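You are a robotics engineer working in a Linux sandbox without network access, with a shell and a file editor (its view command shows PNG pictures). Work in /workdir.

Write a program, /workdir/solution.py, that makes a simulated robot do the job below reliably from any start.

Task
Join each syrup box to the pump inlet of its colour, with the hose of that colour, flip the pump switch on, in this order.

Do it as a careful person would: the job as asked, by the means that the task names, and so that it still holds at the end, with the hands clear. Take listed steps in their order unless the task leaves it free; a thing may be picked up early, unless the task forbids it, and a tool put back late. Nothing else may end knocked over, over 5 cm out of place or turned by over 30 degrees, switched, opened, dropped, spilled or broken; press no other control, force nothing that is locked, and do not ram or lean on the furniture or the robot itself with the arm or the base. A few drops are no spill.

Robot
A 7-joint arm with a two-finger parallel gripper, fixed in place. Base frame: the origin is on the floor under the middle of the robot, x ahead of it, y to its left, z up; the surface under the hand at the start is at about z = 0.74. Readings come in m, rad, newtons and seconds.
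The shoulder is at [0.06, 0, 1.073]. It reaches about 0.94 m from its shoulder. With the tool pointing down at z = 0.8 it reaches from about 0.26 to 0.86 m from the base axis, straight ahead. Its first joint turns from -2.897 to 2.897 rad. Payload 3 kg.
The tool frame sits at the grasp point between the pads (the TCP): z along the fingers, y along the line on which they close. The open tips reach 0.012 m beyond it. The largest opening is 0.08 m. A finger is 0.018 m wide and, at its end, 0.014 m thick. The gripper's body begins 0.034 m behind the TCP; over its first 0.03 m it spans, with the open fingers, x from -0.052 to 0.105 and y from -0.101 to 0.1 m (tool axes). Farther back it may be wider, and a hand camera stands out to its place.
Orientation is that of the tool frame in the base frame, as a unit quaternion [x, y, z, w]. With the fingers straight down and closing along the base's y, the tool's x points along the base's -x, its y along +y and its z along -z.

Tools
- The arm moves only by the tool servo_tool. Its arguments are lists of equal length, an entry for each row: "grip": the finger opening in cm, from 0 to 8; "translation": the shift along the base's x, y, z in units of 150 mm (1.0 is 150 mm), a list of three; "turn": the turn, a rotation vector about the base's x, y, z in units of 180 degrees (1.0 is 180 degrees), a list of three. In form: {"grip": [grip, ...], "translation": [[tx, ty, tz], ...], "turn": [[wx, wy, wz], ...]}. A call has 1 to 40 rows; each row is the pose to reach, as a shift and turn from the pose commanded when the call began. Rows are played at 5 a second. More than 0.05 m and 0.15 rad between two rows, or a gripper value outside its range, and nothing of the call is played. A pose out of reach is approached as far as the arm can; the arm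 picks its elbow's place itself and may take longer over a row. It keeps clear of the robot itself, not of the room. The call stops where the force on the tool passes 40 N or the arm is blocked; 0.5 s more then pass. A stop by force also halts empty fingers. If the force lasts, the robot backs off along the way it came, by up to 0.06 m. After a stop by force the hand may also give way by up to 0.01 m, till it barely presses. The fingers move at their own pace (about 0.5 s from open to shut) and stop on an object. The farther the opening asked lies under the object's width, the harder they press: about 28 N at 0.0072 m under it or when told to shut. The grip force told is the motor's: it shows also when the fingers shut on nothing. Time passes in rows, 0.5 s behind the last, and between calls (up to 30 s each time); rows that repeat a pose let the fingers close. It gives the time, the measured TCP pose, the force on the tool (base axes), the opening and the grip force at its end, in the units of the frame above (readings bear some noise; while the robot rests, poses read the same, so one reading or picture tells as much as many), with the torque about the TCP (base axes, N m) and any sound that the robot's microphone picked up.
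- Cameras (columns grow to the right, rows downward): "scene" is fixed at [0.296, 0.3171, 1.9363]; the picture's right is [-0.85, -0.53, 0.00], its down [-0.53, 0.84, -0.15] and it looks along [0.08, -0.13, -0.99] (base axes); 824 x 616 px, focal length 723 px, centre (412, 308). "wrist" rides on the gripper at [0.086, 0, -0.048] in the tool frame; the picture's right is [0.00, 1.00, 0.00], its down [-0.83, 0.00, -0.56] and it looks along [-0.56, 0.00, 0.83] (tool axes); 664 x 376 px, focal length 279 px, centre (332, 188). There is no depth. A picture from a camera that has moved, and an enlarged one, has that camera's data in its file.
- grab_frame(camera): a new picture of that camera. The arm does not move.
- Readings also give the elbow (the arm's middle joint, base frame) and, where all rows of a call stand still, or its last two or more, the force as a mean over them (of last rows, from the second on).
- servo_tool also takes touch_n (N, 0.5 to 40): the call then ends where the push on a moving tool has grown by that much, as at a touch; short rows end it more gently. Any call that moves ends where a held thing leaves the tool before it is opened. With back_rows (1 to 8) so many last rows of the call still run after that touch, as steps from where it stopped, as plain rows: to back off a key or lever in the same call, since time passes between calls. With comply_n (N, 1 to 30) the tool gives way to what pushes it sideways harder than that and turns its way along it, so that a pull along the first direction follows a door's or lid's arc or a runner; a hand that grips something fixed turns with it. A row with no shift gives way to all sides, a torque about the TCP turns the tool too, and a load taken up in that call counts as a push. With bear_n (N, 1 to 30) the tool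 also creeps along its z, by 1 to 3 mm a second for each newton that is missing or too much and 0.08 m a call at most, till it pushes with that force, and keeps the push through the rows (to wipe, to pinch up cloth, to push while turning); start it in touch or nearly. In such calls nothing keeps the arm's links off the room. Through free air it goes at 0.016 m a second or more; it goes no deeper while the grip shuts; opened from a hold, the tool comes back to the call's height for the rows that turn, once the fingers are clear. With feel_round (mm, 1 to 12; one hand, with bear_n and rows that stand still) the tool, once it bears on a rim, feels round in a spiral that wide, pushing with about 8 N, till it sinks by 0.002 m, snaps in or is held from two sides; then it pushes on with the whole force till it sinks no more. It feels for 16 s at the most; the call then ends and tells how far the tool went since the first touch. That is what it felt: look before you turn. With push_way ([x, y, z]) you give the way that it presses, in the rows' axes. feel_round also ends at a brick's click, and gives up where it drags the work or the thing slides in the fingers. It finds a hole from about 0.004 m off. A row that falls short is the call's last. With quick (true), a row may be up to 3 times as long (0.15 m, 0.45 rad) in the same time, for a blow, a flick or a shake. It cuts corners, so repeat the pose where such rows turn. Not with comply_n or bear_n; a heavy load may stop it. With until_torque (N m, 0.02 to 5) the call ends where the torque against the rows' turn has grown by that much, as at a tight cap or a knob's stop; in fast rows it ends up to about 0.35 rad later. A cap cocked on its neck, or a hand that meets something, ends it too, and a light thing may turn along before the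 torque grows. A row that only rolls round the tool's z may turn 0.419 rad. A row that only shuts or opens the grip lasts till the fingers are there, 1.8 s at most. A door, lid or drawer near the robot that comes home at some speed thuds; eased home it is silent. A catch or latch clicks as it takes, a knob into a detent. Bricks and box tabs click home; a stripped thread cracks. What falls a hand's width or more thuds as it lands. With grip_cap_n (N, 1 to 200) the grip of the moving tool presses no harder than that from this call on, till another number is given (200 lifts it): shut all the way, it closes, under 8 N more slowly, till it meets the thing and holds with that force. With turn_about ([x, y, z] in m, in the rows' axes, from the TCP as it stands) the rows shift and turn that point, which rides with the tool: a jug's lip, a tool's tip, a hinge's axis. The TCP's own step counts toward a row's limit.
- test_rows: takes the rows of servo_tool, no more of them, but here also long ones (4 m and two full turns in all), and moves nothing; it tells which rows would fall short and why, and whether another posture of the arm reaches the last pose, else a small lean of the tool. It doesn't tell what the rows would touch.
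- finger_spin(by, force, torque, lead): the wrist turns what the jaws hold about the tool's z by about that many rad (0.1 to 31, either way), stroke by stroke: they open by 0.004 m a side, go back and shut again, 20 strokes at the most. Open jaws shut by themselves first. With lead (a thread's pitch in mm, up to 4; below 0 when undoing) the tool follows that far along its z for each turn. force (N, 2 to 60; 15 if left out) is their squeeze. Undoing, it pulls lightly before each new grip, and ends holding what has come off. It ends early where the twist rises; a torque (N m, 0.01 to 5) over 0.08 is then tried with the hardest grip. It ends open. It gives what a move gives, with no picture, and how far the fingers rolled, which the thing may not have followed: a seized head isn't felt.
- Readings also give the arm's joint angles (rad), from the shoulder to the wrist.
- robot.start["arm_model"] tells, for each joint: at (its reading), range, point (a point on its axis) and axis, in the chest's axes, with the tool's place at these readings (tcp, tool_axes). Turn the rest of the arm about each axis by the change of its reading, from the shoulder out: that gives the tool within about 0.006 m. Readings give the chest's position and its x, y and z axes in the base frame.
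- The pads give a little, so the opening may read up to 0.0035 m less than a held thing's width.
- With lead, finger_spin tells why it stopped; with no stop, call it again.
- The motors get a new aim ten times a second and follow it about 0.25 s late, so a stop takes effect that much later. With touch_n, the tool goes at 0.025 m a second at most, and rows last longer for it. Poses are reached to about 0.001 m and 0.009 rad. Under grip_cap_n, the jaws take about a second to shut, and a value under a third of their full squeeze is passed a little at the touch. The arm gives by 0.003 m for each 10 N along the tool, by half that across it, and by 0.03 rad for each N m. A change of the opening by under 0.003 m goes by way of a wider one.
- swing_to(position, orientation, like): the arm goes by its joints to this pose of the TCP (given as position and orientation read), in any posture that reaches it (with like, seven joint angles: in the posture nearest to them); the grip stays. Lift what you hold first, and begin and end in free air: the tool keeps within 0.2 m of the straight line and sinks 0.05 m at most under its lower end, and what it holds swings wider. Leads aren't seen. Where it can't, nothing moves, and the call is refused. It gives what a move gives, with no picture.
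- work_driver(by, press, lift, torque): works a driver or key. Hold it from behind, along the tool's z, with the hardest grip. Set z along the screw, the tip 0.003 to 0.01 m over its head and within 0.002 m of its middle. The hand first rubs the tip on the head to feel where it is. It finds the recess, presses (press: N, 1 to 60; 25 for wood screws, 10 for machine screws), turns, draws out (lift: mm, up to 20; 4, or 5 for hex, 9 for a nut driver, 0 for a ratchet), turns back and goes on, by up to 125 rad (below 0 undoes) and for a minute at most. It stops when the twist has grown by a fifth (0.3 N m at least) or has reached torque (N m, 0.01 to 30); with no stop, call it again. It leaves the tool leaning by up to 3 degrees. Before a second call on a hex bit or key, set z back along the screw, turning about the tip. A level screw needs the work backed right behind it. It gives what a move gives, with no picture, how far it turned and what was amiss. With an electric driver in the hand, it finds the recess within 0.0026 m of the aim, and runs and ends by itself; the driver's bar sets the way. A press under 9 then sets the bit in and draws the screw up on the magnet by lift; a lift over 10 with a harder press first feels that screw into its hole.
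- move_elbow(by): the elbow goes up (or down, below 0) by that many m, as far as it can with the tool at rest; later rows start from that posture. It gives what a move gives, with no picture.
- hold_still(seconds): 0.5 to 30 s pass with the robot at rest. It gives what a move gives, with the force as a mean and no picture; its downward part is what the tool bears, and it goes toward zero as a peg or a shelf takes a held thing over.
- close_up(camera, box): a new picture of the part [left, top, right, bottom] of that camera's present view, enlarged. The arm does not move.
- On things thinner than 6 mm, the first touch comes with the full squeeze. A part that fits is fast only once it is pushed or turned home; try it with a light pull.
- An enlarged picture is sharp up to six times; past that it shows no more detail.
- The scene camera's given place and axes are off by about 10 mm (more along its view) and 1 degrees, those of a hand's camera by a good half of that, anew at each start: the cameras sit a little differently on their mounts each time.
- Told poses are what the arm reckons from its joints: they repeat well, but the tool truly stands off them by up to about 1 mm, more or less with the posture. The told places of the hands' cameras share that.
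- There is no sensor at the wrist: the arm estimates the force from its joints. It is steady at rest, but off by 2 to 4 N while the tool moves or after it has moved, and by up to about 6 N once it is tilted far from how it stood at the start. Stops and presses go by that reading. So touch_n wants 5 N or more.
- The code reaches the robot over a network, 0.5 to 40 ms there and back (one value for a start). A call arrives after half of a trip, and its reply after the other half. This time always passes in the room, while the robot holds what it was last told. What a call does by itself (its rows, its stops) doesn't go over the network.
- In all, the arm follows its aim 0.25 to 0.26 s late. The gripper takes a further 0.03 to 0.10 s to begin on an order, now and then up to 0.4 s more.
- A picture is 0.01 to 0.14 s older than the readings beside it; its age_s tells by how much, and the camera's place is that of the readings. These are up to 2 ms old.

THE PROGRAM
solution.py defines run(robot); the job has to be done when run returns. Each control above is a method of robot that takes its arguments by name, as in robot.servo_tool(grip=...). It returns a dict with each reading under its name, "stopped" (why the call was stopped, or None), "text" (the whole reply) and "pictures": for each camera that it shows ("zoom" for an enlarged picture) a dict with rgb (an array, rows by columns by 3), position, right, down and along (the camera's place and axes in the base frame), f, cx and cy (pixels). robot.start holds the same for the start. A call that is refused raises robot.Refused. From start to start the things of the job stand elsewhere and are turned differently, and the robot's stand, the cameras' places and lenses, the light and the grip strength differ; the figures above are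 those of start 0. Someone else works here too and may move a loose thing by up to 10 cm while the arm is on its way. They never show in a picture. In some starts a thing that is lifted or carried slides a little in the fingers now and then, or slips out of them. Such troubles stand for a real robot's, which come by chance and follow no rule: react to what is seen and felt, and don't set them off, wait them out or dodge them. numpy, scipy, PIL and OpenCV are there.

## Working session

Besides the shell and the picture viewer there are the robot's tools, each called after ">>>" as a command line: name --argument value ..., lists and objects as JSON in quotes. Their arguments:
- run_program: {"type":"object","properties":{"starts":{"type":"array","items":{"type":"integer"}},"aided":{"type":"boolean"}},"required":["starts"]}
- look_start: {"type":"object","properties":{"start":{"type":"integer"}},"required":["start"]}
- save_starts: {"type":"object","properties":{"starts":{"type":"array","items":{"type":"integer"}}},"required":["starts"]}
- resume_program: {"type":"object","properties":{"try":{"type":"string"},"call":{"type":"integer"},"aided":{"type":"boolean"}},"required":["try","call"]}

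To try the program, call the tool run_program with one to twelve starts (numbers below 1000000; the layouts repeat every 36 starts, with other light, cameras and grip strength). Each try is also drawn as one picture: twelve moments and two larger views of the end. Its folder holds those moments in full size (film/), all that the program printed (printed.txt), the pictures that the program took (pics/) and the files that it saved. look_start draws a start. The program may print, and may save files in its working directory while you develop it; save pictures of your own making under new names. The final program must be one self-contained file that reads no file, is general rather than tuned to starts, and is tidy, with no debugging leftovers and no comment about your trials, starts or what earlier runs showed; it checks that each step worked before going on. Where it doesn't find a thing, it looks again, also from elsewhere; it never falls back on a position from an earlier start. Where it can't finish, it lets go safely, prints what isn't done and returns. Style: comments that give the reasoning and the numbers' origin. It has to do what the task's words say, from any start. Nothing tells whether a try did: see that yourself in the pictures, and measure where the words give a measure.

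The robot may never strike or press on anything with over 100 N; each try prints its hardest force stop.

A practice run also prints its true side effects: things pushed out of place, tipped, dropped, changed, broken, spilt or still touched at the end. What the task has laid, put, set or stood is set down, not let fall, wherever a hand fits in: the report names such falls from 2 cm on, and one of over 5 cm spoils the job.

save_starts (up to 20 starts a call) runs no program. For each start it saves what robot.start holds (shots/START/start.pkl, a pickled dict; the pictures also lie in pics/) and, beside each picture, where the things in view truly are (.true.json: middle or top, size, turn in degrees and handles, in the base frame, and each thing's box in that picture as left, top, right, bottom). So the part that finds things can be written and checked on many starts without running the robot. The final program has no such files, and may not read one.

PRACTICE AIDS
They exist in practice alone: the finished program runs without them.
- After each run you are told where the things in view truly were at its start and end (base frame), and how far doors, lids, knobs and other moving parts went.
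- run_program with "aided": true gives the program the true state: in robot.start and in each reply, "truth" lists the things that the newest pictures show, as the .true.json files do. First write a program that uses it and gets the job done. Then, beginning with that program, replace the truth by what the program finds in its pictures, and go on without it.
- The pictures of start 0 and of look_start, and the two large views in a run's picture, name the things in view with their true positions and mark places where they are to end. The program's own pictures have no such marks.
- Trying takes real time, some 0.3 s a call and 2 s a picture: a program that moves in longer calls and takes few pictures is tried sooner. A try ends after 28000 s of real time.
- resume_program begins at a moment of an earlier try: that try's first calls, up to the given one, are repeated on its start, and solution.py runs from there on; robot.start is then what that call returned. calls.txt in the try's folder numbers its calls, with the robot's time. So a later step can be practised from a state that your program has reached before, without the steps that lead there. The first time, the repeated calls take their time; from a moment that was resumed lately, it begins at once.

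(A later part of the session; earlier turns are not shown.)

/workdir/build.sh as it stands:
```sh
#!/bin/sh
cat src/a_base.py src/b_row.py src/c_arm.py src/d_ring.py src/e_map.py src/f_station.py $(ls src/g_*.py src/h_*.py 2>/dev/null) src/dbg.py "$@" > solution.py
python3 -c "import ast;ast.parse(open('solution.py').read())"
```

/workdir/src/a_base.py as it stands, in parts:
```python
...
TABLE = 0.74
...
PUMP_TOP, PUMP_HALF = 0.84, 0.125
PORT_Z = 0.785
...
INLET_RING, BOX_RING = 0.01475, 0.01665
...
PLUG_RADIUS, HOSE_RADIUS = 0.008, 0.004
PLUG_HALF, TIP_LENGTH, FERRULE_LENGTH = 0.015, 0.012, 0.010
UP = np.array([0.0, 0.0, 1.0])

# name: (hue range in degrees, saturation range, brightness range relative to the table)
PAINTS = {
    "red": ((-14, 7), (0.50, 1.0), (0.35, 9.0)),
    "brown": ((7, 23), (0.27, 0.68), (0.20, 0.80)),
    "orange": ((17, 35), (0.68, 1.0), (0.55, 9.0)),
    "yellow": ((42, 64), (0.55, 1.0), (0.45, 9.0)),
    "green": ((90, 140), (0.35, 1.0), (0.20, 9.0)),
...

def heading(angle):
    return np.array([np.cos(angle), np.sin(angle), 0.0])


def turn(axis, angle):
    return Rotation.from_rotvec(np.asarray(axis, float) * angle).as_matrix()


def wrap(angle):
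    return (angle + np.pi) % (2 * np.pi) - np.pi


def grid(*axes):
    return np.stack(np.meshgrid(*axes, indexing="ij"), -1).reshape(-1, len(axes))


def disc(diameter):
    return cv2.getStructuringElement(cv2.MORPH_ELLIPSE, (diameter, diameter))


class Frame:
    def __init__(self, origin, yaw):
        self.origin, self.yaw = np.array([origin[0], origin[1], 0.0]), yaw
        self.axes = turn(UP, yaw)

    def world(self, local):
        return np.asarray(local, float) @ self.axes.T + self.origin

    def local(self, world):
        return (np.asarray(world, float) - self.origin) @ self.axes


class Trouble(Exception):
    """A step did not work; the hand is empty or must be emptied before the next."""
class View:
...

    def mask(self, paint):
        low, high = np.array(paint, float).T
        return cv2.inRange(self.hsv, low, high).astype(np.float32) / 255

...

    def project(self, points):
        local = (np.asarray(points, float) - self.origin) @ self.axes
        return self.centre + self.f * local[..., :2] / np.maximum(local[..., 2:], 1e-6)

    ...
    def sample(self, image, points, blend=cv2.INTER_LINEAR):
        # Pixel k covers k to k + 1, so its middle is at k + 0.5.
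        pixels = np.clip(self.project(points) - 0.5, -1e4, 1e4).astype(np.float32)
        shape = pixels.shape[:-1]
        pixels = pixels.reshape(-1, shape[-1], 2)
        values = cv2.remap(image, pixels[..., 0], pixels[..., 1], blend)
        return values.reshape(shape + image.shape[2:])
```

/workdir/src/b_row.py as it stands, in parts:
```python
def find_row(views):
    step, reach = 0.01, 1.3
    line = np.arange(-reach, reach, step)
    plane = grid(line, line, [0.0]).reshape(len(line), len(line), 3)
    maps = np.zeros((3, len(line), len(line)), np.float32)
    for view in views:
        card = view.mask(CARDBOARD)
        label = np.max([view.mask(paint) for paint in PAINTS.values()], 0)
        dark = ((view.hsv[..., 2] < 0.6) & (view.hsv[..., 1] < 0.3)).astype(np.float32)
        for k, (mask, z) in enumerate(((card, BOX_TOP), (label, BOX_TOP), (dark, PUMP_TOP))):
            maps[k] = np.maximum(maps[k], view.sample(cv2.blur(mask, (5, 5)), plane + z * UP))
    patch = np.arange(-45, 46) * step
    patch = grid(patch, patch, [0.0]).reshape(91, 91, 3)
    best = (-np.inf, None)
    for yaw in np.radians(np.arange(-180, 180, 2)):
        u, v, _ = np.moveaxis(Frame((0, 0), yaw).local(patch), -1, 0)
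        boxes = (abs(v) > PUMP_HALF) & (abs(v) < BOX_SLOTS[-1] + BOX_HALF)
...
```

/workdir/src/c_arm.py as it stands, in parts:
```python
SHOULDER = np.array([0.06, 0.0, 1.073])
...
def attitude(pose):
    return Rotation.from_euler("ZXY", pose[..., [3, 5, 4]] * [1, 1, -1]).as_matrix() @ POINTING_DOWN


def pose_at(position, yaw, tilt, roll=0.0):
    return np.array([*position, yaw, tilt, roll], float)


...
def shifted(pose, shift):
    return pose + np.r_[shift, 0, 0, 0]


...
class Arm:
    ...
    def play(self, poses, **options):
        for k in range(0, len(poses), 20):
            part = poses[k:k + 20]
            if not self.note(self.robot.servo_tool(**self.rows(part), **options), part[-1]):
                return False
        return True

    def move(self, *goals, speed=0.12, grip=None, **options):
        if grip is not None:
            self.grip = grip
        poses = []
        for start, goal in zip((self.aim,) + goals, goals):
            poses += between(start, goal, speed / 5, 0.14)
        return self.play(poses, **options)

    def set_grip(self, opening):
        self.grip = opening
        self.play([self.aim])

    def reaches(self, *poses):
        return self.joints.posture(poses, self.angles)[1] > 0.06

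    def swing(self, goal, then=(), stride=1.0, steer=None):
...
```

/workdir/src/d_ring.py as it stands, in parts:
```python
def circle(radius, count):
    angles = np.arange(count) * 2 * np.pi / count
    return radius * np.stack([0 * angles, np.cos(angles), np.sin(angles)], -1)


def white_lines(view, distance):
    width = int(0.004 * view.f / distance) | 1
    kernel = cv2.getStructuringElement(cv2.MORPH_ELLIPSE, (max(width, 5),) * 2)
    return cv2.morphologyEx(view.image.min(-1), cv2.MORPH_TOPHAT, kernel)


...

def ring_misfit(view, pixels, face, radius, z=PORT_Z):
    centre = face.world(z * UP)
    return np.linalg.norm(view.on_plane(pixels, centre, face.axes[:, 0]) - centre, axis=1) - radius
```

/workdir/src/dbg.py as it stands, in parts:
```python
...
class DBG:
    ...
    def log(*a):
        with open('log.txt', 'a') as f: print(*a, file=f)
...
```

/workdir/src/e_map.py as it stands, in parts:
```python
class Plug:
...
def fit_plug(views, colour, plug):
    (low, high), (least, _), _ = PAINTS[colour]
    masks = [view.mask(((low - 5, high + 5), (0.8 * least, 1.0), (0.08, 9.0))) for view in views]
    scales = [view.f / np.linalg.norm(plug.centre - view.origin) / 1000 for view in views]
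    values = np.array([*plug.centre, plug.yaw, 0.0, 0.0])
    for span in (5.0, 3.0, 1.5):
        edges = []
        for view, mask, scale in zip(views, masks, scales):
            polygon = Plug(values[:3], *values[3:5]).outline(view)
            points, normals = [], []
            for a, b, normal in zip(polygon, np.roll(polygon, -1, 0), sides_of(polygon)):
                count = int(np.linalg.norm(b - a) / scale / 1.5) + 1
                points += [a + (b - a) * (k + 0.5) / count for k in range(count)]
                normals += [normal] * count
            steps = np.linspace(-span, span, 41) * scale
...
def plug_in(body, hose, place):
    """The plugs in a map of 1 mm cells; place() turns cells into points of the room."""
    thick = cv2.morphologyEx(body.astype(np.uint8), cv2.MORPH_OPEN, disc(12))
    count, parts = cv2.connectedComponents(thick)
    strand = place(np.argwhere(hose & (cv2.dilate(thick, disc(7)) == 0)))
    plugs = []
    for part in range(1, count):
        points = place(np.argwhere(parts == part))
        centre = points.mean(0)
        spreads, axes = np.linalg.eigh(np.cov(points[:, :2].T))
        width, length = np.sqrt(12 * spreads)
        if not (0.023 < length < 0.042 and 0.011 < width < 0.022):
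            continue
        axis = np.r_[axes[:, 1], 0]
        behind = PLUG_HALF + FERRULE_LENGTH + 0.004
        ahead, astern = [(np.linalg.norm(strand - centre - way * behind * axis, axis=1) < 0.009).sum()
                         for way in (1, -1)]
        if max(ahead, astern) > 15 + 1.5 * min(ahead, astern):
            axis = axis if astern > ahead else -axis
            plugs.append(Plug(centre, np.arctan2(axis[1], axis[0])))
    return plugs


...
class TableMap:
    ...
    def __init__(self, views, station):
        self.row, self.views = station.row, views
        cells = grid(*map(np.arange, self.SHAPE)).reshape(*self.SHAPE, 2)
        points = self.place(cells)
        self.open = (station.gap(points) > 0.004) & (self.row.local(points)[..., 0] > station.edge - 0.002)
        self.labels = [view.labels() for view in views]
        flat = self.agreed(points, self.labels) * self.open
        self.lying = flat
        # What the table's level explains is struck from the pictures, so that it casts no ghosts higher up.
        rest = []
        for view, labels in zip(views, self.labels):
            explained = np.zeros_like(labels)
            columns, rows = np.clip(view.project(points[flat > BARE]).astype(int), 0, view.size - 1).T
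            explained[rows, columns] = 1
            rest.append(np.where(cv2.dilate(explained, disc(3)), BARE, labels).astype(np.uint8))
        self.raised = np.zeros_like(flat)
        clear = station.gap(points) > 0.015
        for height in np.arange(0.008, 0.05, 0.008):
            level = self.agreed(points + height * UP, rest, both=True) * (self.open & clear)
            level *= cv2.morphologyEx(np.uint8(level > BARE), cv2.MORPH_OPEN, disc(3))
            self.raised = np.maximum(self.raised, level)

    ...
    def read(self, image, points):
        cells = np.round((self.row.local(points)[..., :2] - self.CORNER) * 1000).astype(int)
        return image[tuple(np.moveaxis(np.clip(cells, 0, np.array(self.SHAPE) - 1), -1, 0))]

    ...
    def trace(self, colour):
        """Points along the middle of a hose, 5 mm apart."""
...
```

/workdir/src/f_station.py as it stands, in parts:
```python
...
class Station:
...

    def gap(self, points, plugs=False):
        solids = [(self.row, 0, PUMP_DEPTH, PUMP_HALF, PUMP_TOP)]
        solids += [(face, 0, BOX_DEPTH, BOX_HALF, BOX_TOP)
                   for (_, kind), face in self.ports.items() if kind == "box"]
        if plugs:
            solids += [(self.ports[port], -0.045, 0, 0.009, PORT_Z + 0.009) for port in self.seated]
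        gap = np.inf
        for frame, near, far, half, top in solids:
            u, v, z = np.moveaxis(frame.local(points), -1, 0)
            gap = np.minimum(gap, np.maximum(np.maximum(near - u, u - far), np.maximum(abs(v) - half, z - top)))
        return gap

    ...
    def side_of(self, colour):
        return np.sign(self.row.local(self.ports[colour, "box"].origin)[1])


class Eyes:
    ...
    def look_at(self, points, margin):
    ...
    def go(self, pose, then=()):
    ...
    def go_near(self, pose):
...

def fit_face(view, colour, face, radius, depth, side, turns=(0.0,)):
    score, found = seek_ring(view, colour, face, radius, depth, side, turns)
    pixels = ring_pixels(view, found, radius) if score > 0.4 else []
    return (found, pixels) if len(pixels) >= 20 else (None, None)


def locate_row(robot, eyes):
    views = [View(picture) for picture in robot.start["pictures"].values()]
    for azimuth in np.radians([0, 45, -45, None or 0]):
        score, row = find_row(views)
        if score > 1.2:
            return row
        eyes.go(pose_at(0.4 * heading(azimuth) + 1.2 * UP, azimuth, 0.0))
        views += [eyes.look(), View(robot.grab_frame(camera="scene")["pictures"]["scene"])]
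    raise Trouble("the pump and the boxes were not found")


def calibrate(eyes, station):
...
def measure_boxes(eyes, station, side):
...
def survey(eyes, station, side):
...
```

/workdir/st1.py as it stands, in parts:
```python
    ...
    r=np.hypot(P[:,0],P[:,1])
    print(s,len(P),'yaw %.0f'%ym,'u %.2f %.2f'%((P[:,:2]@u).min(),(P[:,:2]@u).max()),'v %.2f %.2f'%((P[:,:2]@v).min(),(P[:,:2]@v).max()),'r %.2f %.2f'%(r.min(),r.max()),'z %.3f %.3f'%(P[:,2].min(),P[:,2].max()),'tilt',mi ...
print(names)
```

```bash
cd /workdir; python3 - <<'E'
s=open('src/a_base.py').read()
a=s.index('# name: (hue'); b=s.index('def heading')
s=s[:a]+'''HUES = {"red": (-20, 7), "brown": (7, 37), "orange": (7, 37), "yellow": (37, 70),
        "green": (85, 160), "blue": (195, 250)}
ORANGE_CHROMA = 0.37
UNSEEN, BARE = 0, 1
LABELS = {colour: k for k, colour in enumerate(HUES, 2)}
CARDBOARD = ((24, 42), (0.25, 0.66), (0.60, 1.5))


'''+s[b:]
a=s.index('    def mask('); b=s.index('    def project(')
s=s[:a]+'''    def labels(self, blur=5):
        hue, saturation, value = np.moveaxis(self.hsv, -1, 0)
        chroma = saturation * value
        strongest = cv2.dilate(saturation, disc(blur))
        painted = (saturation > 0.5 * strongest) & (strongest > 0.27) & (chroma > 0.07)
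        return np.where(painted, label_of(hue, cv2.dilate(chroma, disc(blur))), BARE).astype(np.uint8)

'''+s[b:]
s=s.replace('''class Frame:''','''def label_of(hue, chroma):
    labels = np.full(np.shape(hue), BARE)
    for colour, (low, high) in HUES.items():
        labels[(hue >= low) & (hue < high)] = LABELS[colour]
    return np.where((labels == LABELS["orange"]) & (chroma < ORANGE_CHROMA), LABELS["brown"], labels)


class Frame:''')
open('src/a_base.py','w').write(s)

s=open('src/b_row.py').read()
s=s.replace('''        card = view.mask(CARDBOARD)
        label = np.max([view.mask(paint) for paint in PAINTS.values()], 0)
''','''        card = cv2.inRange(view.hsv, *np.transpose(CARDBOARD)).astype(np.float32) / 255
        label = np.float32((view.labels() > BARE) & (view.hsv[..., 1] > 0.4)) * (1 - card)
''')
open('src/b_row.py','w').write(s)

s=open('src/d_ring.py').read()
a=s.index('def white_lines'); b=s.index('def ring_misfit')
s=s[:a]+'''def find_rings(view, face, radius, depth, side, turns=(0.0,), count=1):
    """The clearest white rings near a face, each as (colour inside, its frame, pixels on the line)."""
    scale = view.f / np.linalg.norm(face.world([0, np.mean(side), PORT_Z]) - view.origin)
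    lines = cv2.morphologyEx(view.image.min(-1), cv2.MORPH_TOPHAT, disc(max(int(0.004 * scale) | 1, 5)))
    soft = cv2.GaussianBlur(np.minimum(lines / 0.2, 1), (0, 0), 0.001 * scale)
    centres = face.world(grid(np.arange(*depth, 0.002), np.arange(*side, 0.0015), [PORT_Z]))
    yaws, scores = face.yaw + np.array(turns), []
    for yaw in yaws:
        around = [view.sample(soft, centres[:, None] + circle(share * radius, points) @ turn(UP, yaw).T).mean(1)
                  for share, points in ((1.0, 24), (0.7, 12), (1.25, 12))]
        scores.append(around[0] - 0.5 * (around[1] + around[2]))
    yaws, scores = yaws[np.argmax(scores, 0)], np.max(scores, 0)
    pixels, rings = view.project(centres), []
    while len(rings) < count and scores.max() > 0.08:
        best = scores.argmax()
        ring = Frame(centres[best], yaws[best])
        hue, saturation, value = np.median(
            view.sample(view.hsv, ring.world(circle(0.7 * radius, 24) + PORT_Z * UP), cv2.INTER_NEAREST), 0)
        DBG.rings.append((round(float(scores.max()), 2), int(hue), round(float(saturation), 2), round(float(value), 2)))
        label = label_of(hue, 0.6 * saturation ** 3 + 0.5 * saturation * value)
        colour = next((colour for colour in HUES if LABELS[colour] == label), None)
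        rings.append((colour, ring, ring_pixels(view, lines, ring, radius)))
        scores[np.linalg.norm(pixels - pixels[best], axis=1) < 1.4 * radius * scale] = 0
    return rings


def ring_pixels(view, lines, face, radius):
    centre = face.world(PORT_Z * UP)
    radii = radius + np.linspace(-0.0035, 0.0035, 57)
    spokes = circle(1.0, 60) @ face.axes.T
    profiles = view.sample(lines, centre + spokes[:, None] * radii[:, None])
    peak = profiles.max(1, keepdims=True)
    weight = np.maximum(profiles - 0.6 * peak, 0) + 1e-9
    at = weight @ radii / weight.sum(1)
    spread = np.sqrt(np.maximum(weight @ radii ** 2 / weight.sum(1) - at ** 2, 0))
    good = (peak[:, 0] > 0.06) & (spread < 0.0006)
    return view.project(centre + spokes * at[:, None])[good]


'''+s[b:]
open('src/d_ring.py','w').write(s)

s=open('src/e_map.py').read().replace('PAINTS','HUES')
s=s.replace('''    (low, high), (least, _), _ = HUES[colour]
    masks = [view.mask(((low - 5, high + 5), (0.8 * least, 1.0), (0.08, 9.0))) for view in views]
    scales = [view.f / np.linalg.norm(plug.centre - view.origin) / 1000 for view in views]
''','''    scales = [view.f / np.linalg.norm(plug.centre - view.origin) / 1000 for view in views]
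    kin = [LABELS[other] for other in HUES if HUES[other] == HUES[colour]]
    masks = [np.float32(np.isin(view.labels(int(2 * scale) | 1), kin)) for view, scale in zip(views, scales)]
''')
s=s.replace('''    thick = cv2.morphologyEx(body.astype(np.uint8), cv2.MORPH_OPEN, disc(12))''','''    thick = cv2.morphologyEx(cv2.morphologyEx(np.uint8(body), cv2.MORPH_CLOSE, disc(5)), cv2.MORPH_OPEN, disc(13))''')
s=s.replace("0.023 < length","0.021 < length")
s=s.replace('''        self.labels = [view.labels() for view in views]
''','''        self.labels = [view.labels() for view in views]
        for view, labels in zip(views, self.labels):
            for frame, near, far, half, top in station.solids():
                corners = frame.world(grid([near - 0.003, far], [-half - 0.004, half + 0.004], [TABLE, top + 0.004]))
                cv2.fillConvexPoly(labels, cv2.convexHull(np.clip(view.project(corners), -9e3, 9e3).astype(np.int32)), UNSEEN)
''')
s=s.replace('''        self.open = (station.gap(points) > 0.004) & (self.row.local(points)[..., 0] > station.edge - 0.002)
''','''        self.open = self.row.local(points)[..., 0] > station.edge - 0.002
''')
s=s.replace('''        clear = station.gap(points) > 0.015
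''','').replace("* (self.open & clear)","* self.open")
open('src/e_map.py','w').write(s)

s=open('src/f_station.py').read().replace('PAINTS','HUES')
s=s.replace('''    def gap(self, points, plugs=False):
''','''    def solids(self, plugs=False):
''').replace('''        gap = np.inf
        for frame, near, far, half, top in solids:''','''        return solids

    def gap(self, points, plugs=False):
        gap = np.inf
        for frame, near, far, half, top in self.solids(plugs):''')
a=s.index('def fit_face'); b=s.index('def locate_row')
s=s[:a]+s[b:]
s=s.replace('''        for colour in HUES:
            face, pixels = fit_face(view, colour, station.row, INLET_RING, (-0.05, 0.05), (-0.15, 0.15))
            if face:
                sightings.append((view, colour, face, pixels))
''','''        rings = find_rings(view, station.row, INLET_RING, (-0.05, 0.05), (-0.15, 0.15), count=6)
        sightings += [(view, *ring) for ring in rings if ring[0] and len(ring[2]) > 35]
''')
s=s.replace('''        for colour in HUES:
            if colour in found or (colour, "box") in station.seated:
                continue
            face, pixels = fit_face(view, colour, row, BOX_RING, (-0.11, 0.03),
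                                    sorted((side * 0.14, side * 0.48)), side * np.radians([0, 20]))
            if face and len(pixels) > 35:
''','''        for colour, face, pixels in find_rings(view, row, BOX_RING, (-0.11, 0.03), sorted((side * 0.14, side * 0.48)),
                                               side * np.radians([0, 20]), count=4):
            if colour and colour not in found and len(pixels) > 35:
''')
open('src/f_station.py','w').write(s)
s=open('src/dbg.py').read().replace("    n = 0\n","    n = 0\n    rings = []\n")
open('src/dbg.py','w').write(s)
E
cat > lib.py <<'E'
import pickle,json,glob,time,sys,os
from mont import mont
exec(''.join(open(f).read() for f in sorted(glob.glob('/workdir/src/[a-z]_*.py'))+['/workdir/src/dbg.py']))
np.set_printoptions(precision=3,suppress=True,linewidth=220)
DBG.log=staticmethod(print)
def load_map(f):
    pics,white,mount,row,edge,ports,seated=pickle.load(open(f,'rb'))
    st=Station(Frame(*row)); st.edge=edge; st.ports={k:Frame(*v) for k,v in ports.items()}; st.seated=seated
    return [View(P,white,mount) for P in pics],st
E
cat > t_ring.py <<'E'
exec(open('lib.py').read())
rows=pickle.load(open('rows.pkl','rb'))
for s in (0,4,6,8,23,33):
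    x,white=pickle.load(open(f'tmp/cal{s}.pkl','rb')); F=Frame(x[6:8],x[8])
    for i in (0,2,3):
        P,_,o,y=pickle.load(open(glob.glob(f'runs/009_start{s}/d*_cal{i}z.pkl')[0],'rb'))
        DBG.rings.clear(); R=find_rings(View(P,white),Frame(o,y),INLET_RING,(-.05,.05),(-.15,.15),count=6)
        print(s,' '.join(r[0][:2]+str(len(r[2])) for r in sorted(R,key=lambda r:F.local(r[1].origin)[1])),min(d[0] for d in DBG.rings),[d[1:] for d in DBG.rings if 7<d[1]<37])
    for f,side in zip(sorted(glob.glob(f'runs/009_start{s}/d*_boxes.pkl')),(1,-1)):
        DBG.rings.clear(); R=find_rings(View(pickle.load(open(f,'rb'))[0],white,x[:6]),F,BOX_RING,(-.11,.03),sorted((side*.14,side*.48)),side*np.radians([0,20]),count=4)
        print('   ',' '.join(str(r[0])[:2]+str(len(r[2])) for r in R),[d[0] for d in DBG.rings],[d[1:] for d in DBG.rings if 7<d[1]<37])
out=[]
for s in range(36):
    S=pickle.load(open(f'shots/{s}/start.pkl','rb')); sc,F=find_row([View(p) for p in S['pictures'].values()])
    out.append('%d:%.2f/%d/%d'%(s,sc,1000*np.linalg.norm(F.origin-rows[s][0]),np.degrees(F.yaw-rows[s][1])))
print(' '.join(out))
E
python3 t_ring.py
```

```text
0 gr60 ye60 or60 br60 bl60 re50 0.28 [(17, 0.52, 0.52), (26, 0.84, 1.13)]
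0 gr60 ye60 or60 br60 bl60 re60 0.32 [(26, 0.86, 1.07), (18, 0.42, 0.5)]
0 gr60 ye60 or60 br60 bl60 re60 0.37 [(24, 0.78, 1.06), (19, 0.43, 0.49)]
    bl58 br60 re60 br18 [0.68, 0.64, 0.51, 0.19] [(18, 0.5, 0.42), (30, 0.47, 0.81)]
    gr56 or59 ye59 br20 [0.57, 0.56, 0.55, 0.12] [(25, 0.85, 0.89), (32, 0.52, 0.73)]
4 gr60 ye60 or60 br60 bl60 re60 0.25 [(17, 0.42, 0.47), (25, 0.77, 1.02)]
4 gr60 ye60 or60 br60 bl60 re60 0.32 [(16, 0.35, 0.53), (25, 0.71, 1.14)]
4 gr60 ye60 or60 br60 bl60 re60 0.4 [(24, 0.76, 0.85), (18, 0.46, 0.36)]
    bl55 br57 re57 br13 [0.69, 0.62, 0.61, 0.18] [(16, 0.45, 0.38), (31, 0.44, 0.63)]
    gr56 or58 ye58 br10 [0.61, 0.59, 0.5, 0.11] [(24, 0.8, 0.95), (31, 0.48, 0.69)]
6 gr60 ye60 or60 br60 bl60 re60 0.35 [(25, 0.8, 1.11), (17, 0.42, 0.5)]
6 gr60 ye60 or60 br60 bl60 re60 0.41 [(24, 0.76, 1.15), (17, 0.39, 0.53)]
6 gr60 ye60 or60 br60 bl60 re60 0.47 [(25, 0.81, 1.11), (17, 0.46, 0.48)]
    bl53 br59 re59 br19 [0.72, 0.65, 0.5, 0.19] [(19, 0.49, 0.43), (27, 0.47, 0.74)]
    or58 gr57 ye59 br16 [0.54, 0.53, 0.5, 0.18] [(25, 0.87, 0.84), (36, 0.54, 0.69)]
8 gr60 ye60 or60 br60 bl60 re52 0.27 [(16, 0.36, 0.59), (24, 0.74, 1.17)]
8 gr60 ye60 or60 br60 bl60 re60 0.3 [(16, 0.33, 0.52), (25, 0.81, 1.01)]
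8 gr60 ye60 or60 br60 bl60 re60 0.33 [(23, 0.72, 1.0), (16, 0.37, 0.45)]
    bl58 br60 re59 br26 [0.62, 0.57, 0.54, 0.11] [(15, 0.43, 0.4), (31, 0.44, 0.82)]
    or60 gr56 ye60 ye20 [0.51, 0.5, 0.47, 0.17] [(24, 0.83, 0.83)]
23 gr60 ye60 or60 br60 bl60 re53 0.22 [(24, 0.76, 1.4), (16, 0.4, 0.68)]
23 gr60 ye60 or60 br60 bl60 re60 0.33 [(24, 0.77, 1.22), (17, 0.41, 0.57)]
23 gr60 ye60 or60 br60 bl60 re57 0.37 [(24, 0.83, 1.12), (16, 0.47, 0.49)]
    bl58 br59 re57 br13 [0.75, 0.63, 0.58, 0.2] [(18, 0.48, 0.45), (24, 0.47, 0.86)]
    gr60 or60 ye58 br14 [0.62, 0.58, 0.52, 0.14] [(25, 0.87, 0.99), (30, 0.52, 0.69)]
33 gr60 ye60 or60 br60 bl60 re42 0.26 [(24, 0.78, 1.0), (17, 0.42, 0.48)]
33 gr60 ye60 or60 br60 bl60 re60 0.38 [(17, 0.43, 0.41), (24, 0.79, 0.94)]
33 gr55 ye60 or60 br60 bl60 re60 0.46 [(14, 0.45, 0.37), (26, 0.91, 0.9)]
    bl58 br60 re60 br16 [0.74, 0.67, 0.64, 0.18] [(18, 0.47, 0.4), (17, 0.48, 0.68)]
    gr57 or59 ye59 br14 [0.63, 0.58, 0.53, 0.1] [(25, 0.85, 0.89), (31, 0.51, 0.74)]
0:1.99/0/0 1:1.92/0/0 2:1.90/0/0 3:2.02/0/0 4:1.95/0/0 5:1.97/0/0 6:1.77/0/0 7:1.92/10/2 8:1.93/10/0 9:1.88/14/0 10:2.10/0/0 11:1.83/0/0 12:2.06/0/0 13:2.13/0/0 14:1.89/0/0 15:1.97/0/0 16:1.94/10/0 17:1.95/0/0 18:2.15/0/0 19:2.06/0/0 20:1.91/0/0 21:2.01/10/0 22:1.98/0/0 23:1.83/0/0 24:1.97/0/0 25:1.97/0/0 26:2.08/0/0 27:1.93/0/0 28:1.92/0/0 29:2.14/0/0 30:1.99/0/0 31:2.04/0/0 32:1.72/0/0 33:1.78/10/2 34:1.94/0/0 35:1.87/10/0
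```

```bash
cd /workdir; sed -i 's/label_of(hue, 0.6 \* saturation \*\* 3 + 0.5 \* saturation \* value)/label_of(hue, saturation * value)/' src/d_ring.py
cat > src/g_plan.py <<'E'
TILTS = {"inlet": np.radians(20), "box": np.radians(29)}
GRIP_BEHIND = 0.0125
OPENING = 0.026
HOSE_LENGTH = 0.45
FOOTPRINT = grid(np.linspace(-0.013, 0.013, 7), np.linspace(-0.025, 0.025, 13), [0.0])
UNDER_CAMERA = grid([-0.125, -0.11, -0.095], [-0.012, 0, 0.012], [0.0])


def grips_at(points, yaws, tilt, behind=0.0):
    """Poses with the finger tips 1 mm over the table and the TCP so far behind these points."""
    yaws = np.asarray(yaws, float)
    poses = np.zeros(yaws.shape + (6,))
    poses[..., 0] = points[..., 0] - behind * np.cos(yaws)
    poses[..., 1] = points[..., 1] - behind * np.sin(yaws)
    poses[..., 2] = TABLE + 0.001 + 0.009 * np.sin(tilt) + 0.012 * np.cos(tilt)
    poses[..., 3], poses[..., 4] = yaws, tilt
    return poses


def room_under(table, room, poses, shape):
    axes = Rotation.from_euler("z", poses[..., 3:4]).as_matrix()
    return table.read(room, shape @ np.swapaxes(axes, -1, -2) + poses[..., None, :3]).min(-1)


def shortfall(value, wanted):
    return np.maximum(1 - value / wanted, 0)


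class Planner:
    def __init__(self, arm, station):
        self.arm, self.station = arm, station
        self.setbacks, self.failed = dict.fromkeys(HUES, 0), []
        self.random = np.random.default_rng(0)

    def natural(self, yaw, colour):
        """The yaw counted so that the turn to the port undoes the hose's bend and winds no loop."""
        middle = self.station.row.yaw + self.station.side_of(colour) * np.radians(30)
        return middle + wrap(yaw - middle)

    def urgency(self, colour, kind):
        v = abs(self.station.row.local(self.station.ports[colour, kind].origin)[1])
        return (-10 * v if kind == "inlet" else 5 * v) + 0.5 * self.setbacks[colour]

    def free_end(self, table, colour):
        """The hose's line up to the end that is to be joined next, the plug there and its port."""
        station, line = self.station, table.trace(colour)
        if len(line) < 6:
            return None
        inlet = station.ports[colour, "inlet"]
        held = [kind for kind in TILTS if (colour, kind) in station.seated]
        home = station.ports[colour, held[0]] if held else inlet
        first, last = np.linalg.norm(line[[0, -1], :2] - home.origin[:2], axis=1)
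        if (first > last) == bool(held):
            line = line[::-1]
        plugs = [plug for plug in table.plugs(colour) if np.linalg.norm(plug.centre - line[-1]) < 0.03]
        return line, plugs[0] if plugs else None, "box" if held == ["inlet"] else "inlet"

    def pick_cost(self, table, colour, plug, kind):
        pose = grips_at(plug.centre, self.natural(plug.yaw, colour), TILTS[kind], GRIP_BEHIND)
        room = table.room(colour)
        clearance, beside = self.station.clearance(pose), room_under(table, room, pose, FOOTPRINT)
        tried = sum(np.linalg.norm(plug.centre - spot) < 0.012 for spot in self.failed)
        DBG.log('pick?', colour, kind, np.round(self.station.row.local(plug.centre)[:2], 3), 'yaw %.0f' % np.degrees(pose[3] - self.station.row.yaw), 'clear %.3f beside %.3f' % (clearance, beside), tried, self.arm.reaches(shifted(pose, 0.1 * UP), pose))
        if clearance < 0.004 or beside < 0.001 or tried > 1 or not self.arm.reaches(shifted(pose, 0.1 * UP), pose):
            return np.inf
        return (self.urgency(colour, kind) + shortfall(beside, 0.008)
                + 0.3 * shortfall(room_under(table, room, pose, UNDER_CAMERA), 0.005))

    def hose_grips(self, table, colour, line, room):
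        indices, poses, costs = [], [], []
        for k in range(max(len(line) - 50, 4), len(line) - 1):
            back, front = line[max(k - 4, 0)], line[min(k + 4, len(line) - 1)]
            along = line[min(k + 2, len(line) - 1)] - line[k - 2]
            bend = 1 - np.linalg.norm(front - back) / (0.005 * (min(k + 4, len(line) - 1) - max(k - 4, 0)))
            near = line[k] + grid([-0.002, 0, 0.002], [-0.002, 0, 0.002], [0])
            lying = (table.read(table.lying, near) == LABELS[colour]).mean()
            for way, skew, tilt in grid([-1, 0, 1], np.radians([-20, 0, 20]), np.radians([0, 25])):
                yaw = wrap(np.arctan2(along[1], along[0]) - self.station.row.yaw) + way * np.pi + skew
                if abs(yaw) < np.radians(115):
                    indices.append(k)
                    poses.append(grips_at(line[k], self.station.row.yaw + yaw, tilt, 0.007 * tilt))
                    costs.append(4 * bend + 1.5 * (1 - lying) + abs(skew) + 0.5 * tilt + 0.05 * abs(yaw))
        indices, poses, costs = np.array(indices), np.array(poses), np.array(costs)
        beside = room_under(table, room, poses, FOOTPRINT)
        inside = self.station.row.local(poses[:, :3])[:, 0] - self.station.edge
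        costs += shortfall(beside, 0.006) + 3 * (beside < 0.001) + shortfall(inside, 0.015)
        costs += [sum(np.linalg.norm(pose[:2] - spot[:2]) < 0.015 for spot in self.failed) for pose in poses]
        good = self.station.clearance(poses) > 0.006
        return indices[good], poses[good], costs[good]

    def shift(self, table, colour, line, plug, kind):
        """A grip on the hose and a pose to take it to, so that its plug comes to lie free."""
        station, row, room = self.station, self.station.row, table.room(colour)
        held = [station.ports[port] for port in station.seated if port[0] == colour]
        root = held[0].world([-0.04, 0, line[0, 2]]) if held else line[0]
        arc = np.linalg.norm(line[0] - root) + 0.005 * np.arange(len(line))
        missing = 0.0
        if plug is None:
            along = line[-1] - line[-5]
            yaw = np.arctan2(along[1], along[0])
            if row.local(line[-1])[0] < station.edge + 0.015:
                missing = np.clip(HOSE_LENGTH - 0.03 - arc[-1], 0.02, 0.2)
            plug = Plug(line[-1] + missing * heading(yaw), yaw)
        places = grid(np.arange(station.edge + 0.02, -0.05, 0.0125),
                      row.local(plug.centre)[1] + np.arange(-0.2, 0.21, 0.025), np.radians(np.arange(-120, 121, 15)))
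        turns = places[:, 2]
        centres = row.world(np.c_[places[:, :2], np.full(len(places), plug.centre[2])])
        picks = grips_at(centres, self.natural(plug.yaw + turns, colour), TILTS[kind], GRIP_BEHIND)
        before, after = plug.centre - root, centres - root
        swung = wrap(np.arctan2(after[:, 1], after[:, 0]) - np.arctan2(before[1], before[0]))
        span = np.linalg.norm(after, axis=1) - np.linalg.norm(before)
        radius = np.linalg.norm(picks[:, :2] - SHOULDER[:2], axis=1)
        facing = picks[:, 3] - np.arctan2(picks[:, 1], picks[:, 0])
        moved = np.linalg.norm(centres - plug.centre, axis=1)
        costs = (3 * shortfall(station.clearance(picks), 0.03)
                 + 2.5 * shortfall(room_under(table, room, picks, FOOTPRINT), 0.02)
                 + 2 * shortfall(places[:, 0] - station.edge, 0.055)
                 + 30 * np.maximum(abs(radius - 0.53) - 0.21, 0)
                 + 3 * np.maximum(-np.radians(100) - facing, 0) + 3 * np.maximum(facing - np.radians(150), 0)
                 + 1.2 * abs(turns - swung * (1.4 if held else 1.0)) + 12 * np.maximum(-span, 0)
                 + 3 * moved + 2 * (moved < 0.02)
                 + 0.15 * self.setbacks[colour] * self.random.standard_normal(len(places)))
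        indices, grips, grip_costs = self.hose_grips(table, colour, line, room)
        if not len(indices):
            return None
        grip_costs += 12 * (arc[-1] - arc[indices])
        plans = []
        for g in np.argsort(grip_costs)[:60]:
            t = np.argsort(costs)[:200]
            spin = Rotation.from_euler("z", turns[t, None])
            goals = np.tile(grips[g], (len(t), 1))
            goals[:, :2] = (centres[t] + spin.apply(grips[g, :3] - plug.centre))[:, :2]
            goals[:, 3] += turns[t]
            total = grip_costs[g] + costs[t] + 0.7 * shortfall(room_under(table, room, goals, FOOTPRINT), 0.005)
            total += shortfall(row.local(goals[:, :3])[:, 0] - station.edge, 0.02)
            total[station.clearance(goals) < 0.008] = np.inf
            if held:
                total[np.linalg.norm(goals[:, :2] - root[:2], axis=1) > 0.95 * arc[indices[g]]] = np.inf
            plans += [(total[k], grips[g], goals[k], places[t[k]]) for k in np.argsort(total)[:3] if total[k] < np.inf]
        for cost, grip, goal, place in sorted(plans, key=lambda plan: plan[0])[:40]:
            if self.arm.reaches(shifted(grip, 0.08 * UP), grip) and self.arm.reaches(goal):
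                DBG.log('shift?', colour, 'cost %.1f' % cost, 'missing %.2f' % missing, 'plug', np.round(row.local(plug.centre)[:2], 3), '%.0f' % np.degrees(plug.yaw - row.yaw), 'to', np.round(place[:2], 3), 'turn %.0f' % np.degrees(place[2]), 'grip', np.round(row.local(grip[:3])[:2], 3), np.round(np.degrees([grip[3] - row.yaw, grip[4]])))
                return cost + self.urgency(colour, kind), grip, goal, 0.05 + 0.4 * missing
        return None


E
cat > src/h_job.py <<'E'
CARRY = 0.835


class Job:
    def __init__(self, robot):
        self.robot, self.arm = robot, Arm(robot)
        self.eyes = DBG.eyes = Eyes(robot, self.arm)
        self.station = self.planner = None
        self.taken_from, self.switched = None, False

    def set_up(self):
        self.arm.set_grip(OPENING)
        self.station = Station(locate_row(self.robot, self.eyes))
        self.planner = Planner(self.arm, self.station)
        calibrate(self.eyes, self.station)
        for side in (-1, 1):
            measure_boxes(self.eyes, self.station, side)

    def colours(self, side):
        return [colour for colour in HUES if self.station.side_of(colour) == side]

    def square_up(self, side):
        station, arm, row = self.station, self.arm, self.station.row
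        for _ in range(4):
            faces = [station.ports[colour, "box"] for colour in self.colours(side)]
            poses = [pose_at(face.world([-GRIP_BEHIND - PLUG_HALF, 0, PORT_Z + PLUG_RADIUS]), face.yaw, TILTS["box"])
                     for face in faces]
            if station.clearance(np.array(poses), plugs=False).min() > 0.003:
                return
            face = max(faces, key=lambda face: abs(row.local(face.origin)[1]))
            skew = side * (face.yaw - row.yaw)
            if skew > np.radians(14):
                spot, way = face.world([0, side * 0.032, 0.815]), heading(face.yaw + side * np.radians(50))
                length = min((skew - np.radians(11)) / 6.9, 0.03)
            else:
                spot, way = face.world([0, side * 0.014 * np.sign(skew), 0.815]), heading(face.yaw)
                length = np.clip(-0.014 - row.local(face.origin)[0], 0.003, 0.03)
            DBG.log('push', side, np.degrees(skew), length)
            touch = pose_at(spot - row.axes @ [0.015, side * 0.014 * np.sign(skew), 0], row.yaw, np.radians(45))
            start = shifted(touch, -0.012 * row.axes[:, 0])
            arm.set_grip(0.0)
            self.eyes.go(start, [shifted(touch, length * way)])
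            arm.move(touch, shifted(touch, (length + 0.002) * way), speed=0.015, touch_n=28)
            arm.move(shifted(arm.aim, -0.025 * row.axes[:, 0]), speed=0.05)
            arm.set_grip(OPENING)
            measure_boxes(self.eyes, station, side)

    def lower(self, pose):
        """Goes down to a pose at the table; tells by how much something stopped it short."""
        arm = self.arm
        if not arm.move(shifted(pose, 0.02 * UP), speed=0.1):
            raise Trouble("the way down was blocked")
        arm.move(pose, speed=0.015, touch_n=6)
        return arm.pose[2] - pose[2]

    def take_plug(self, colour, plug, kind):
        arm, eyes = self.arm, self.eyes
        pose = grips_at(plug.centre, self.planner.natural(plug.yaw, colour), TILTS[kind], GRIP_BEHIND)
        eyes.go(shifted(pose, 0.115 * UP), [pose])
        views = [eyes.look_at(plug.centre, 0.03)]
        if not arm.move(shifted(pose, 0.045 * UP), speed=0.15):
            raise Trouble("the way down was blocked")
        views.append(eyes.look_at(plug.centre, 0.03))
        fitted = fit_plug(views, colour, plug)
        if fitted is None or np.linalg.norm(fitted.centre - plug.centre) > 0.012:
            raise Trouble("the plug is not where it was seen")
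        if fitted.pitch > np.radians(8) or fitted.pitch < np.radians(-15):
            raise Trouble("the plug lies too steeply")
        tilt = min(TILTS[kind] + fitted.pitch, np.radians(32))
        pose = grips_at(fitted.centre, pose[3] + wrap(fitted.yaw - pose[3]), tilt, GRIP_BEHIND)
        pose[2] = max(pose[2], (fitted.centre - GRIP_BEHIND * fitted.axes[:, 0])[2] + 0.007)
        if self.lower(pose) > 0.0025:
            raise Trouble("the fingers came down on something")
        arm.set_grip(0.0)
        self.taken_from = pose
        if not 0.0125 < arm.width < 0.0175:
            raise Trouble("the fingers did not close on the plug alone")
        pose = arm.pose
        front = (fitted.centre + PLUG_HALF * fitted.axes[:, 0] - pose[:3]) @ attitude(pose) * [1, 0, 1]
        return front, max(pose[4] - fitted.pitch, TILTS[kind] - np.radians(0.5))

    def carry(self, goal, then=()):
        arm = self.arm
        if arm.aim[2] < CARRY and not arm.move(shifted(arm.aim, (CARRY - arm.aim[2]) * UP), speed=0.08):
            raise Trouble("lifting was stopped")
        arm.swing(goal, then, stride=0.33, steer=self.station.kept_off)
        if arm.width < 0.0125:
            raise Trouble("the plug slipped out")

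    def aim_at(self, port):
        """The port's middle as the hand's camera sees it from just before it."""
        face = self.station.ports[port]
        radius = INLET_RING if port[1] == "inlet" else BOX_RING
        centre = face.world(PORT_Z * UP)
        view = self.eyes.look_at(centre, 0.028)
        for _, _, pixels in find_rings(view, face, radius, (-0.006, 0.007), (-0.006, 0.007)):
            if len(pixels) >= 15:
                def misfit(shift):
                    moved = Frame(face.world(shift), face.yaw)
                    return 1000 * np.r_[ring_misfit(view, pixels, moved, radius, PORT_Z + shift[2]),
                                        shift * [0.5, 0.1, 0.3]]
                fit = least_squares(misfit, np.zeros(3), loss="cauchy", f_scale=0.3, x_scale=1e-3)
                DBG.log('aim', port, len(pixels), np.round(fit.x * 1e3, 1), (abs(fit.fun) < 0.3).sum())
                if (abs(fit.fun) < 0.3).sum() >= 15:
                    return centre + face.axes @ fit.x
        return None

    def push_home(self, flush, way):
        arm = self.arm
        heard = len(arm.sounds)
        rest = arm.force @ way
        arm.move(shifted(flush, -0.006 * way), speed=0.01, touch_n=10)
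        for _ in range(10):
            if "snap" in " ".join(arm.sounds[heard:]):
                return True
            if rest - arm.force @ way > 19 or (arm.pose - flush)[:3] @ way > 0.008:
                break
            arm.move(shifted(arm.aim, 0.002 * way))
        return "snap" in " ".join(arm.sounds[heard:])

    def join(self, colour, plug, kind):
        arm, port = self.arm, (colour, kind)
        face = self.station.ports[port]
        way = face.axes[:, 0]
        front, tilt = self.take_plug(colour, plug, kind)
        DBG.hand(self, 'held')
        flush = pose_at(face.world(PORT_Z * UP), face.yaw, tilt)
        flush = shifted(flush, -attitude(flush) @ front)
        self.carry(shifted(flush, 0.052 * UP - 0.048 * way), [shifted(flush, -0.02 * way), shifted(flush, 0.01 * way)])
        DBG.hand(self, 'carried')
        seen = self.aim_at(port)
        if seen is not None:
            flush = shifted(flush, seen - face.world(PORT_Z * UP))
        elif kind == "box":
            raise Trouble("the box is not where it was")
        before = shifted(flush, -(TIP_LENGTH + 0.006) * way)
        if not arm.move(shifted(before, 0.025 * UP), before, before, speed=0.06):
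            raise Trouble("the way to the port was blocked")
        if not self.push_home(flush, way):
            DBG.hand(self, 'stuck')
            arm.move(shifted(flush, -(TIP_LENGTH + 0.002) * way), speed=0.02)
            heard = len(arm.sounds)
            arm.play([arm.aim] * 4, bear_n=10, feel_round=5, push_way=way.tolist())
            arm.aim = arm.pose
            found = shifted(arm.aim, ((flush - arm.aim)[:3] @ way) * way)
            if "snap" not in " ".join(arm.sounds[heard:]) and not self.push_home(found, way):
                DBG.hand(self, 'stuck')
                arm.move(shifted(arm.pose, -0.025 * way), speed=0.03)
                raise Trouble("the plug did not latch")
        self.station.seated.add(port)
        self.taken_from = None
        arm.move(arm.pose)
        arm.set_grip(0.023)
        arm.move(shifted(arm.aim, 0.04 * UP - 0.008 * way), speed=0.08)
        arm.grip = OPENING
        DBG.log('SEATED', port)

    def shift_hose(self, grip, goal, lift):
        arm = self.arm
        self.eyes.go(shifted(grip, 0.06 * UP), [grip])
        if self.lower(grip) > 0.004:
            raise Trouble("the fingers came down on something")
        arm.set_grip(0.0)
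        if arm.width < 0.003:
            raise Trouble("the fingers missed the hose")
        self.taken_from = grip
        if not arm.move(shifted(grip, lift * UP), speed=0.08):
            raise Trouble("lifting was stopped")
        arm.swing(shifted(goal, lift * UP), [goal], stride=0.33, steer=self.station.kept_off)
        self.taken_from = goal
        self.let_go()

    def let_go(self):
        arm, place = self.arm, self.taken_from
        self.taken_from = None
        try:
            if place is not None and arm.width > 0.003:
                if np.linalg.norm((place - arm.aim)[:2]) > 0.01:
                    arm.move(shifted(arm.aim, max(CARRY - arm.aim[2], 0) * UP), speed=0.08)
                    arm.swing(shifted(place, 0.05 * UP), [place], stride=0.33, steer=self.station.kept_off)
                self.lower(shifted(place, 0.001 * UP))
        except Trouble:
            arm.move(shifted(arm.aim, (TABLE + 0.017 - arm.aim[2]) * UP), speed=0.025, touch_n=6)
        arm.set_grip(OPENING)
        arm.move(shifted(arm.aim, 0.03 * UP), speed=0.08)

    def check_seated(self, table, side):
        for port in [port for port in self.station.seated if self.station.side_of(port[0]) == side]:
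            body = self.station.ports[port].world(grid([-0.027, -0.024, -0.021], [-0.003, 0, 0.003], [PORT_Z + 0.004]))
            shown = []
            for view in table.views:
                hue, saturation, value = np.median(view.sample(view.hsv, body, cv2.INTER_NEAREST), 0)
                card = all(low < x < high for x, (low, high) in zip((hue, saturation, value), CARDBOARD))
                shown.append(saturation > 0.22 and label_of(hue, saturation * value) == LABELS[port[0]] and not card)
            if not all(shown):
                DBG.log('shown', port, shown)
            if not any(shown):
                self.station.seated.discard(port)

    def step(self, side):
        """Looks at one side of the table and does the next thing there; tells whether all is joined."""
        station, planner = self.station, self.planner
        table = survey(self.eyes, station, side)
        self.check_seated(table, side)
        left = {colour: sum((colour, kind) not in station.seated for kind in TILTS) for colour in self.colours(side)}
        if not any(left.values()):
            return True
        most = max(count + 0.0 for colour, count in left.items())
        ends = {colour: planner.free_end(table, colour) for colour in left if left[colour] == most}
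        ends = {colour: end for colour, end in ends.items() if end}
        costs = {colour: planner.pick_cost(table, colour, plug, kind)
                 for colour, (_, plug, kind) in ends.items() if plug}
        spot = None
        try:
            if costs and min(costs.values()) < np.inf:
                colour = min(costs, key=costs.get)
                _, plug, kind = ends[colour]
                spot = plug.centre
                DBG.log('JOIN', colour, kind)
                self.join(colour, plug, kind)
                planner.setbacks[colour] = 0
                return False
            plans = {colour: planner.shift(table, colour, *end) for colour, end in ends.items()}
            plans = {colour: plan for colour, plan in plans.items() if plan}
            if not plans:
                raise RuntimeError("no plan")
            colour = min(plans, key=lambda colour: plans[colour][0])
            spot = plans[colour][1][:3]
            planner.setbacks[colour] += 1
            DBG.log('SHIFT', colour)
            self.shift_hose(*plans[colour][1:])
        except Trouble as trouble:
            DBG.log('TROUBLE', trouble)
            planner.failed.append(spot)
            planner.setbacks[colour] += 1
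            self.let_go()
            if "box" in str(trouble):
                measure_boxes(self.eyes, station, side)
                self.square_up(side)
        return False

    def find_knob(self):
        row = self.station.row
        self.eyes.go_near(self.station.pose(0.02, 0, 0.96, 0, -12))
        top = grid(np.arange(0.0, 0.06, 0.0005), np.arange(-0.05, 0.05, 0.0005), [KNOB_TOP])
        view = self.eyes.look_at(row.world(top[[0, -1]]), 0.01)
        red = top[view.sample(view.labels(), row.world(top).reshape(120, -1, 3), cv2.INTER_NEAREST).ravel() == LABELS["red"]]
        if len(red) < 300:
            raise Trouble("the switch was not found")
        DBG.log('knob', len(red), np.percentile(red[:, 0], [2, 98]), np.median(red[:, 1]))
        return np.percentile(red[:, 0], 98) - 0.009, np.median(red[:, 1])

    def switch_on(self):
        arm, station = self.arm, self.station
        for _ in range(3):
            u, v = self.find_knob()
            if v < -0.012:
                self.switched = True
                return
            around = station.pose(u, v, PUMP_TOP + 0.017, 0, 0)
            self.eyes.go(shifted(around, 0.03 * UP), [around])
            if arm.move(around, speed=0.025, touch_n=6):
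                arm.move(station.pose(u, -0.023, around[2], 0, 0), speed=0.012, touch_n=14)
                arm.move(shifted(arm.pose, 0.004 * station.row.axes[:, 1]))


KNOB_TOP = 0.856


def run(robot):
    job = Job(robot)
    job.set_up()
    for side in (1, -1):
        job.square_up(side)
    for side in (1, -1):
        for _ in range(DBG.steps):
            if job.step(side):
                break
    print(len(job.station.seated), job.arm.sounds)
    job.switch_on()


E
cat >> src/dbg.py <<'E'
DBG.steps = 14
def _dbghand(job, name):
    P = job.robot.close_up(camera='wrist', box=[249, 270, 415, 364])['pictures']['zoom']
    cv2.imwrite('h%03d_%s.png' % (DBG.n, name), P['rgb'][::2, ::2, ::-1]); DBG.n += 1
DBG.hand = _dbghand


E
./build.sh; cat > lg.sh <<'E'
#!/bin/sh
# lg.sh RUNDIR : the planner's log without arm lines
grep -v '^  t\|^swing' $1/log.txt | cut -c1-190 | sed 's/  */ /g'
E
chmod +x lg.sh
```

```text
(no output)
```

>>> run_program --starts '[33]'

```text
start 33: the program crashed; ended at 309 s after 236 calls; force stops 0; side effects: sy brown hose a on the floor; sy brown hose b on the floor; picture: runs/014_start33/film.png
truly, at the start (base frame, m): brown hose middle [0.333, 0.517, 0.744]; brown hose plug middle [0.337, 0.695, 0.748], turned 3.0 degrees; brown hose plug middle [0.33, 0.339, 0.748], turned 178.0 degrees; orange hose middle [0.455, 0.056, 0.744]; orange hose plug middle [0.468, 0.234, 0.748], turned -3.0 degrees; orange hose plug middle [0.448, -0.122, 0.748], turned 177.0 degrees; red hose middle [0.356, 0.535, 0.748]; red hose plug middle [0.353, 0.714, 0.748], turned 176.0 degrees; red hose plug middle [0.369, 0.355, 0.748], turned 6.0 degrees; green hose middle [0.369, -0.02, 0.744]; green hose plug middle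 [0.372, 0.158, 0.748], turned 0.0 degrees; green hose plug middle [0.372, -0.198, 0.748], turned 180.0 degrees; blue hose middle [0.426, 0.444, 0.744]; blue hose plug middle [0.43, 0.624, 0.748], turned -2.0 degrees; blue hose plug middle [0.43, 0.266, 0.748], turned -180.0 degrees; yellow hose middle [0.334, 0.044, 0.746]
truly, at the end (base frame, m): brown hose middle [0.255, 0.612, 0.004]; orange hose middle [0.455, 0.056, 0.744]; orange hose plug middle [0.468, 0.234, 0.748], turned -3.0 degrees; orange hose plug middle [0.448, -0.122, 0.748], turned 177.0 degrees; red hose middle [0.387, 0.441, 0.763]; red hose plug middle [0.339, 0.606, 0.748], turned -180.0 degrees; red hose plug middle [0.513, 0.35, 0.785], turned 90.0 degrees; green hose middle [0.369, -0.02, 0.744]; green hose plug middle [0.372, 0.158, 0.748], turned 0.0 degrees; green hose plug middle [0.372, -0.198, 0.748], turned 180.0 degrees; blue hose middle [0.384, 0.393, 0.756]; blue hose plug middle [0.355, 0.555, 0.748], turned -4.0 degrees; blue hose plug middle [0.513, 0.31, 0.785], turned -89.0 degrees; yellow hose middle [0.331, 0.044, 0.746]; yellow hose plug middle [0.337, 0.23, 0.748], turned 14.0 degrees; yellow hose plug middle [0.401, -0.127, 0.748], turned -172.0 degrees
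Traceback (most recent call last):
  File "solution.py", line 1151, in run
    if job.step(side):
       ~~~~~~~~^^^^^^
  File "solution.py", line 1100, in step
    raise RuntimeError("no plan")
RuntimeError: no plan
```

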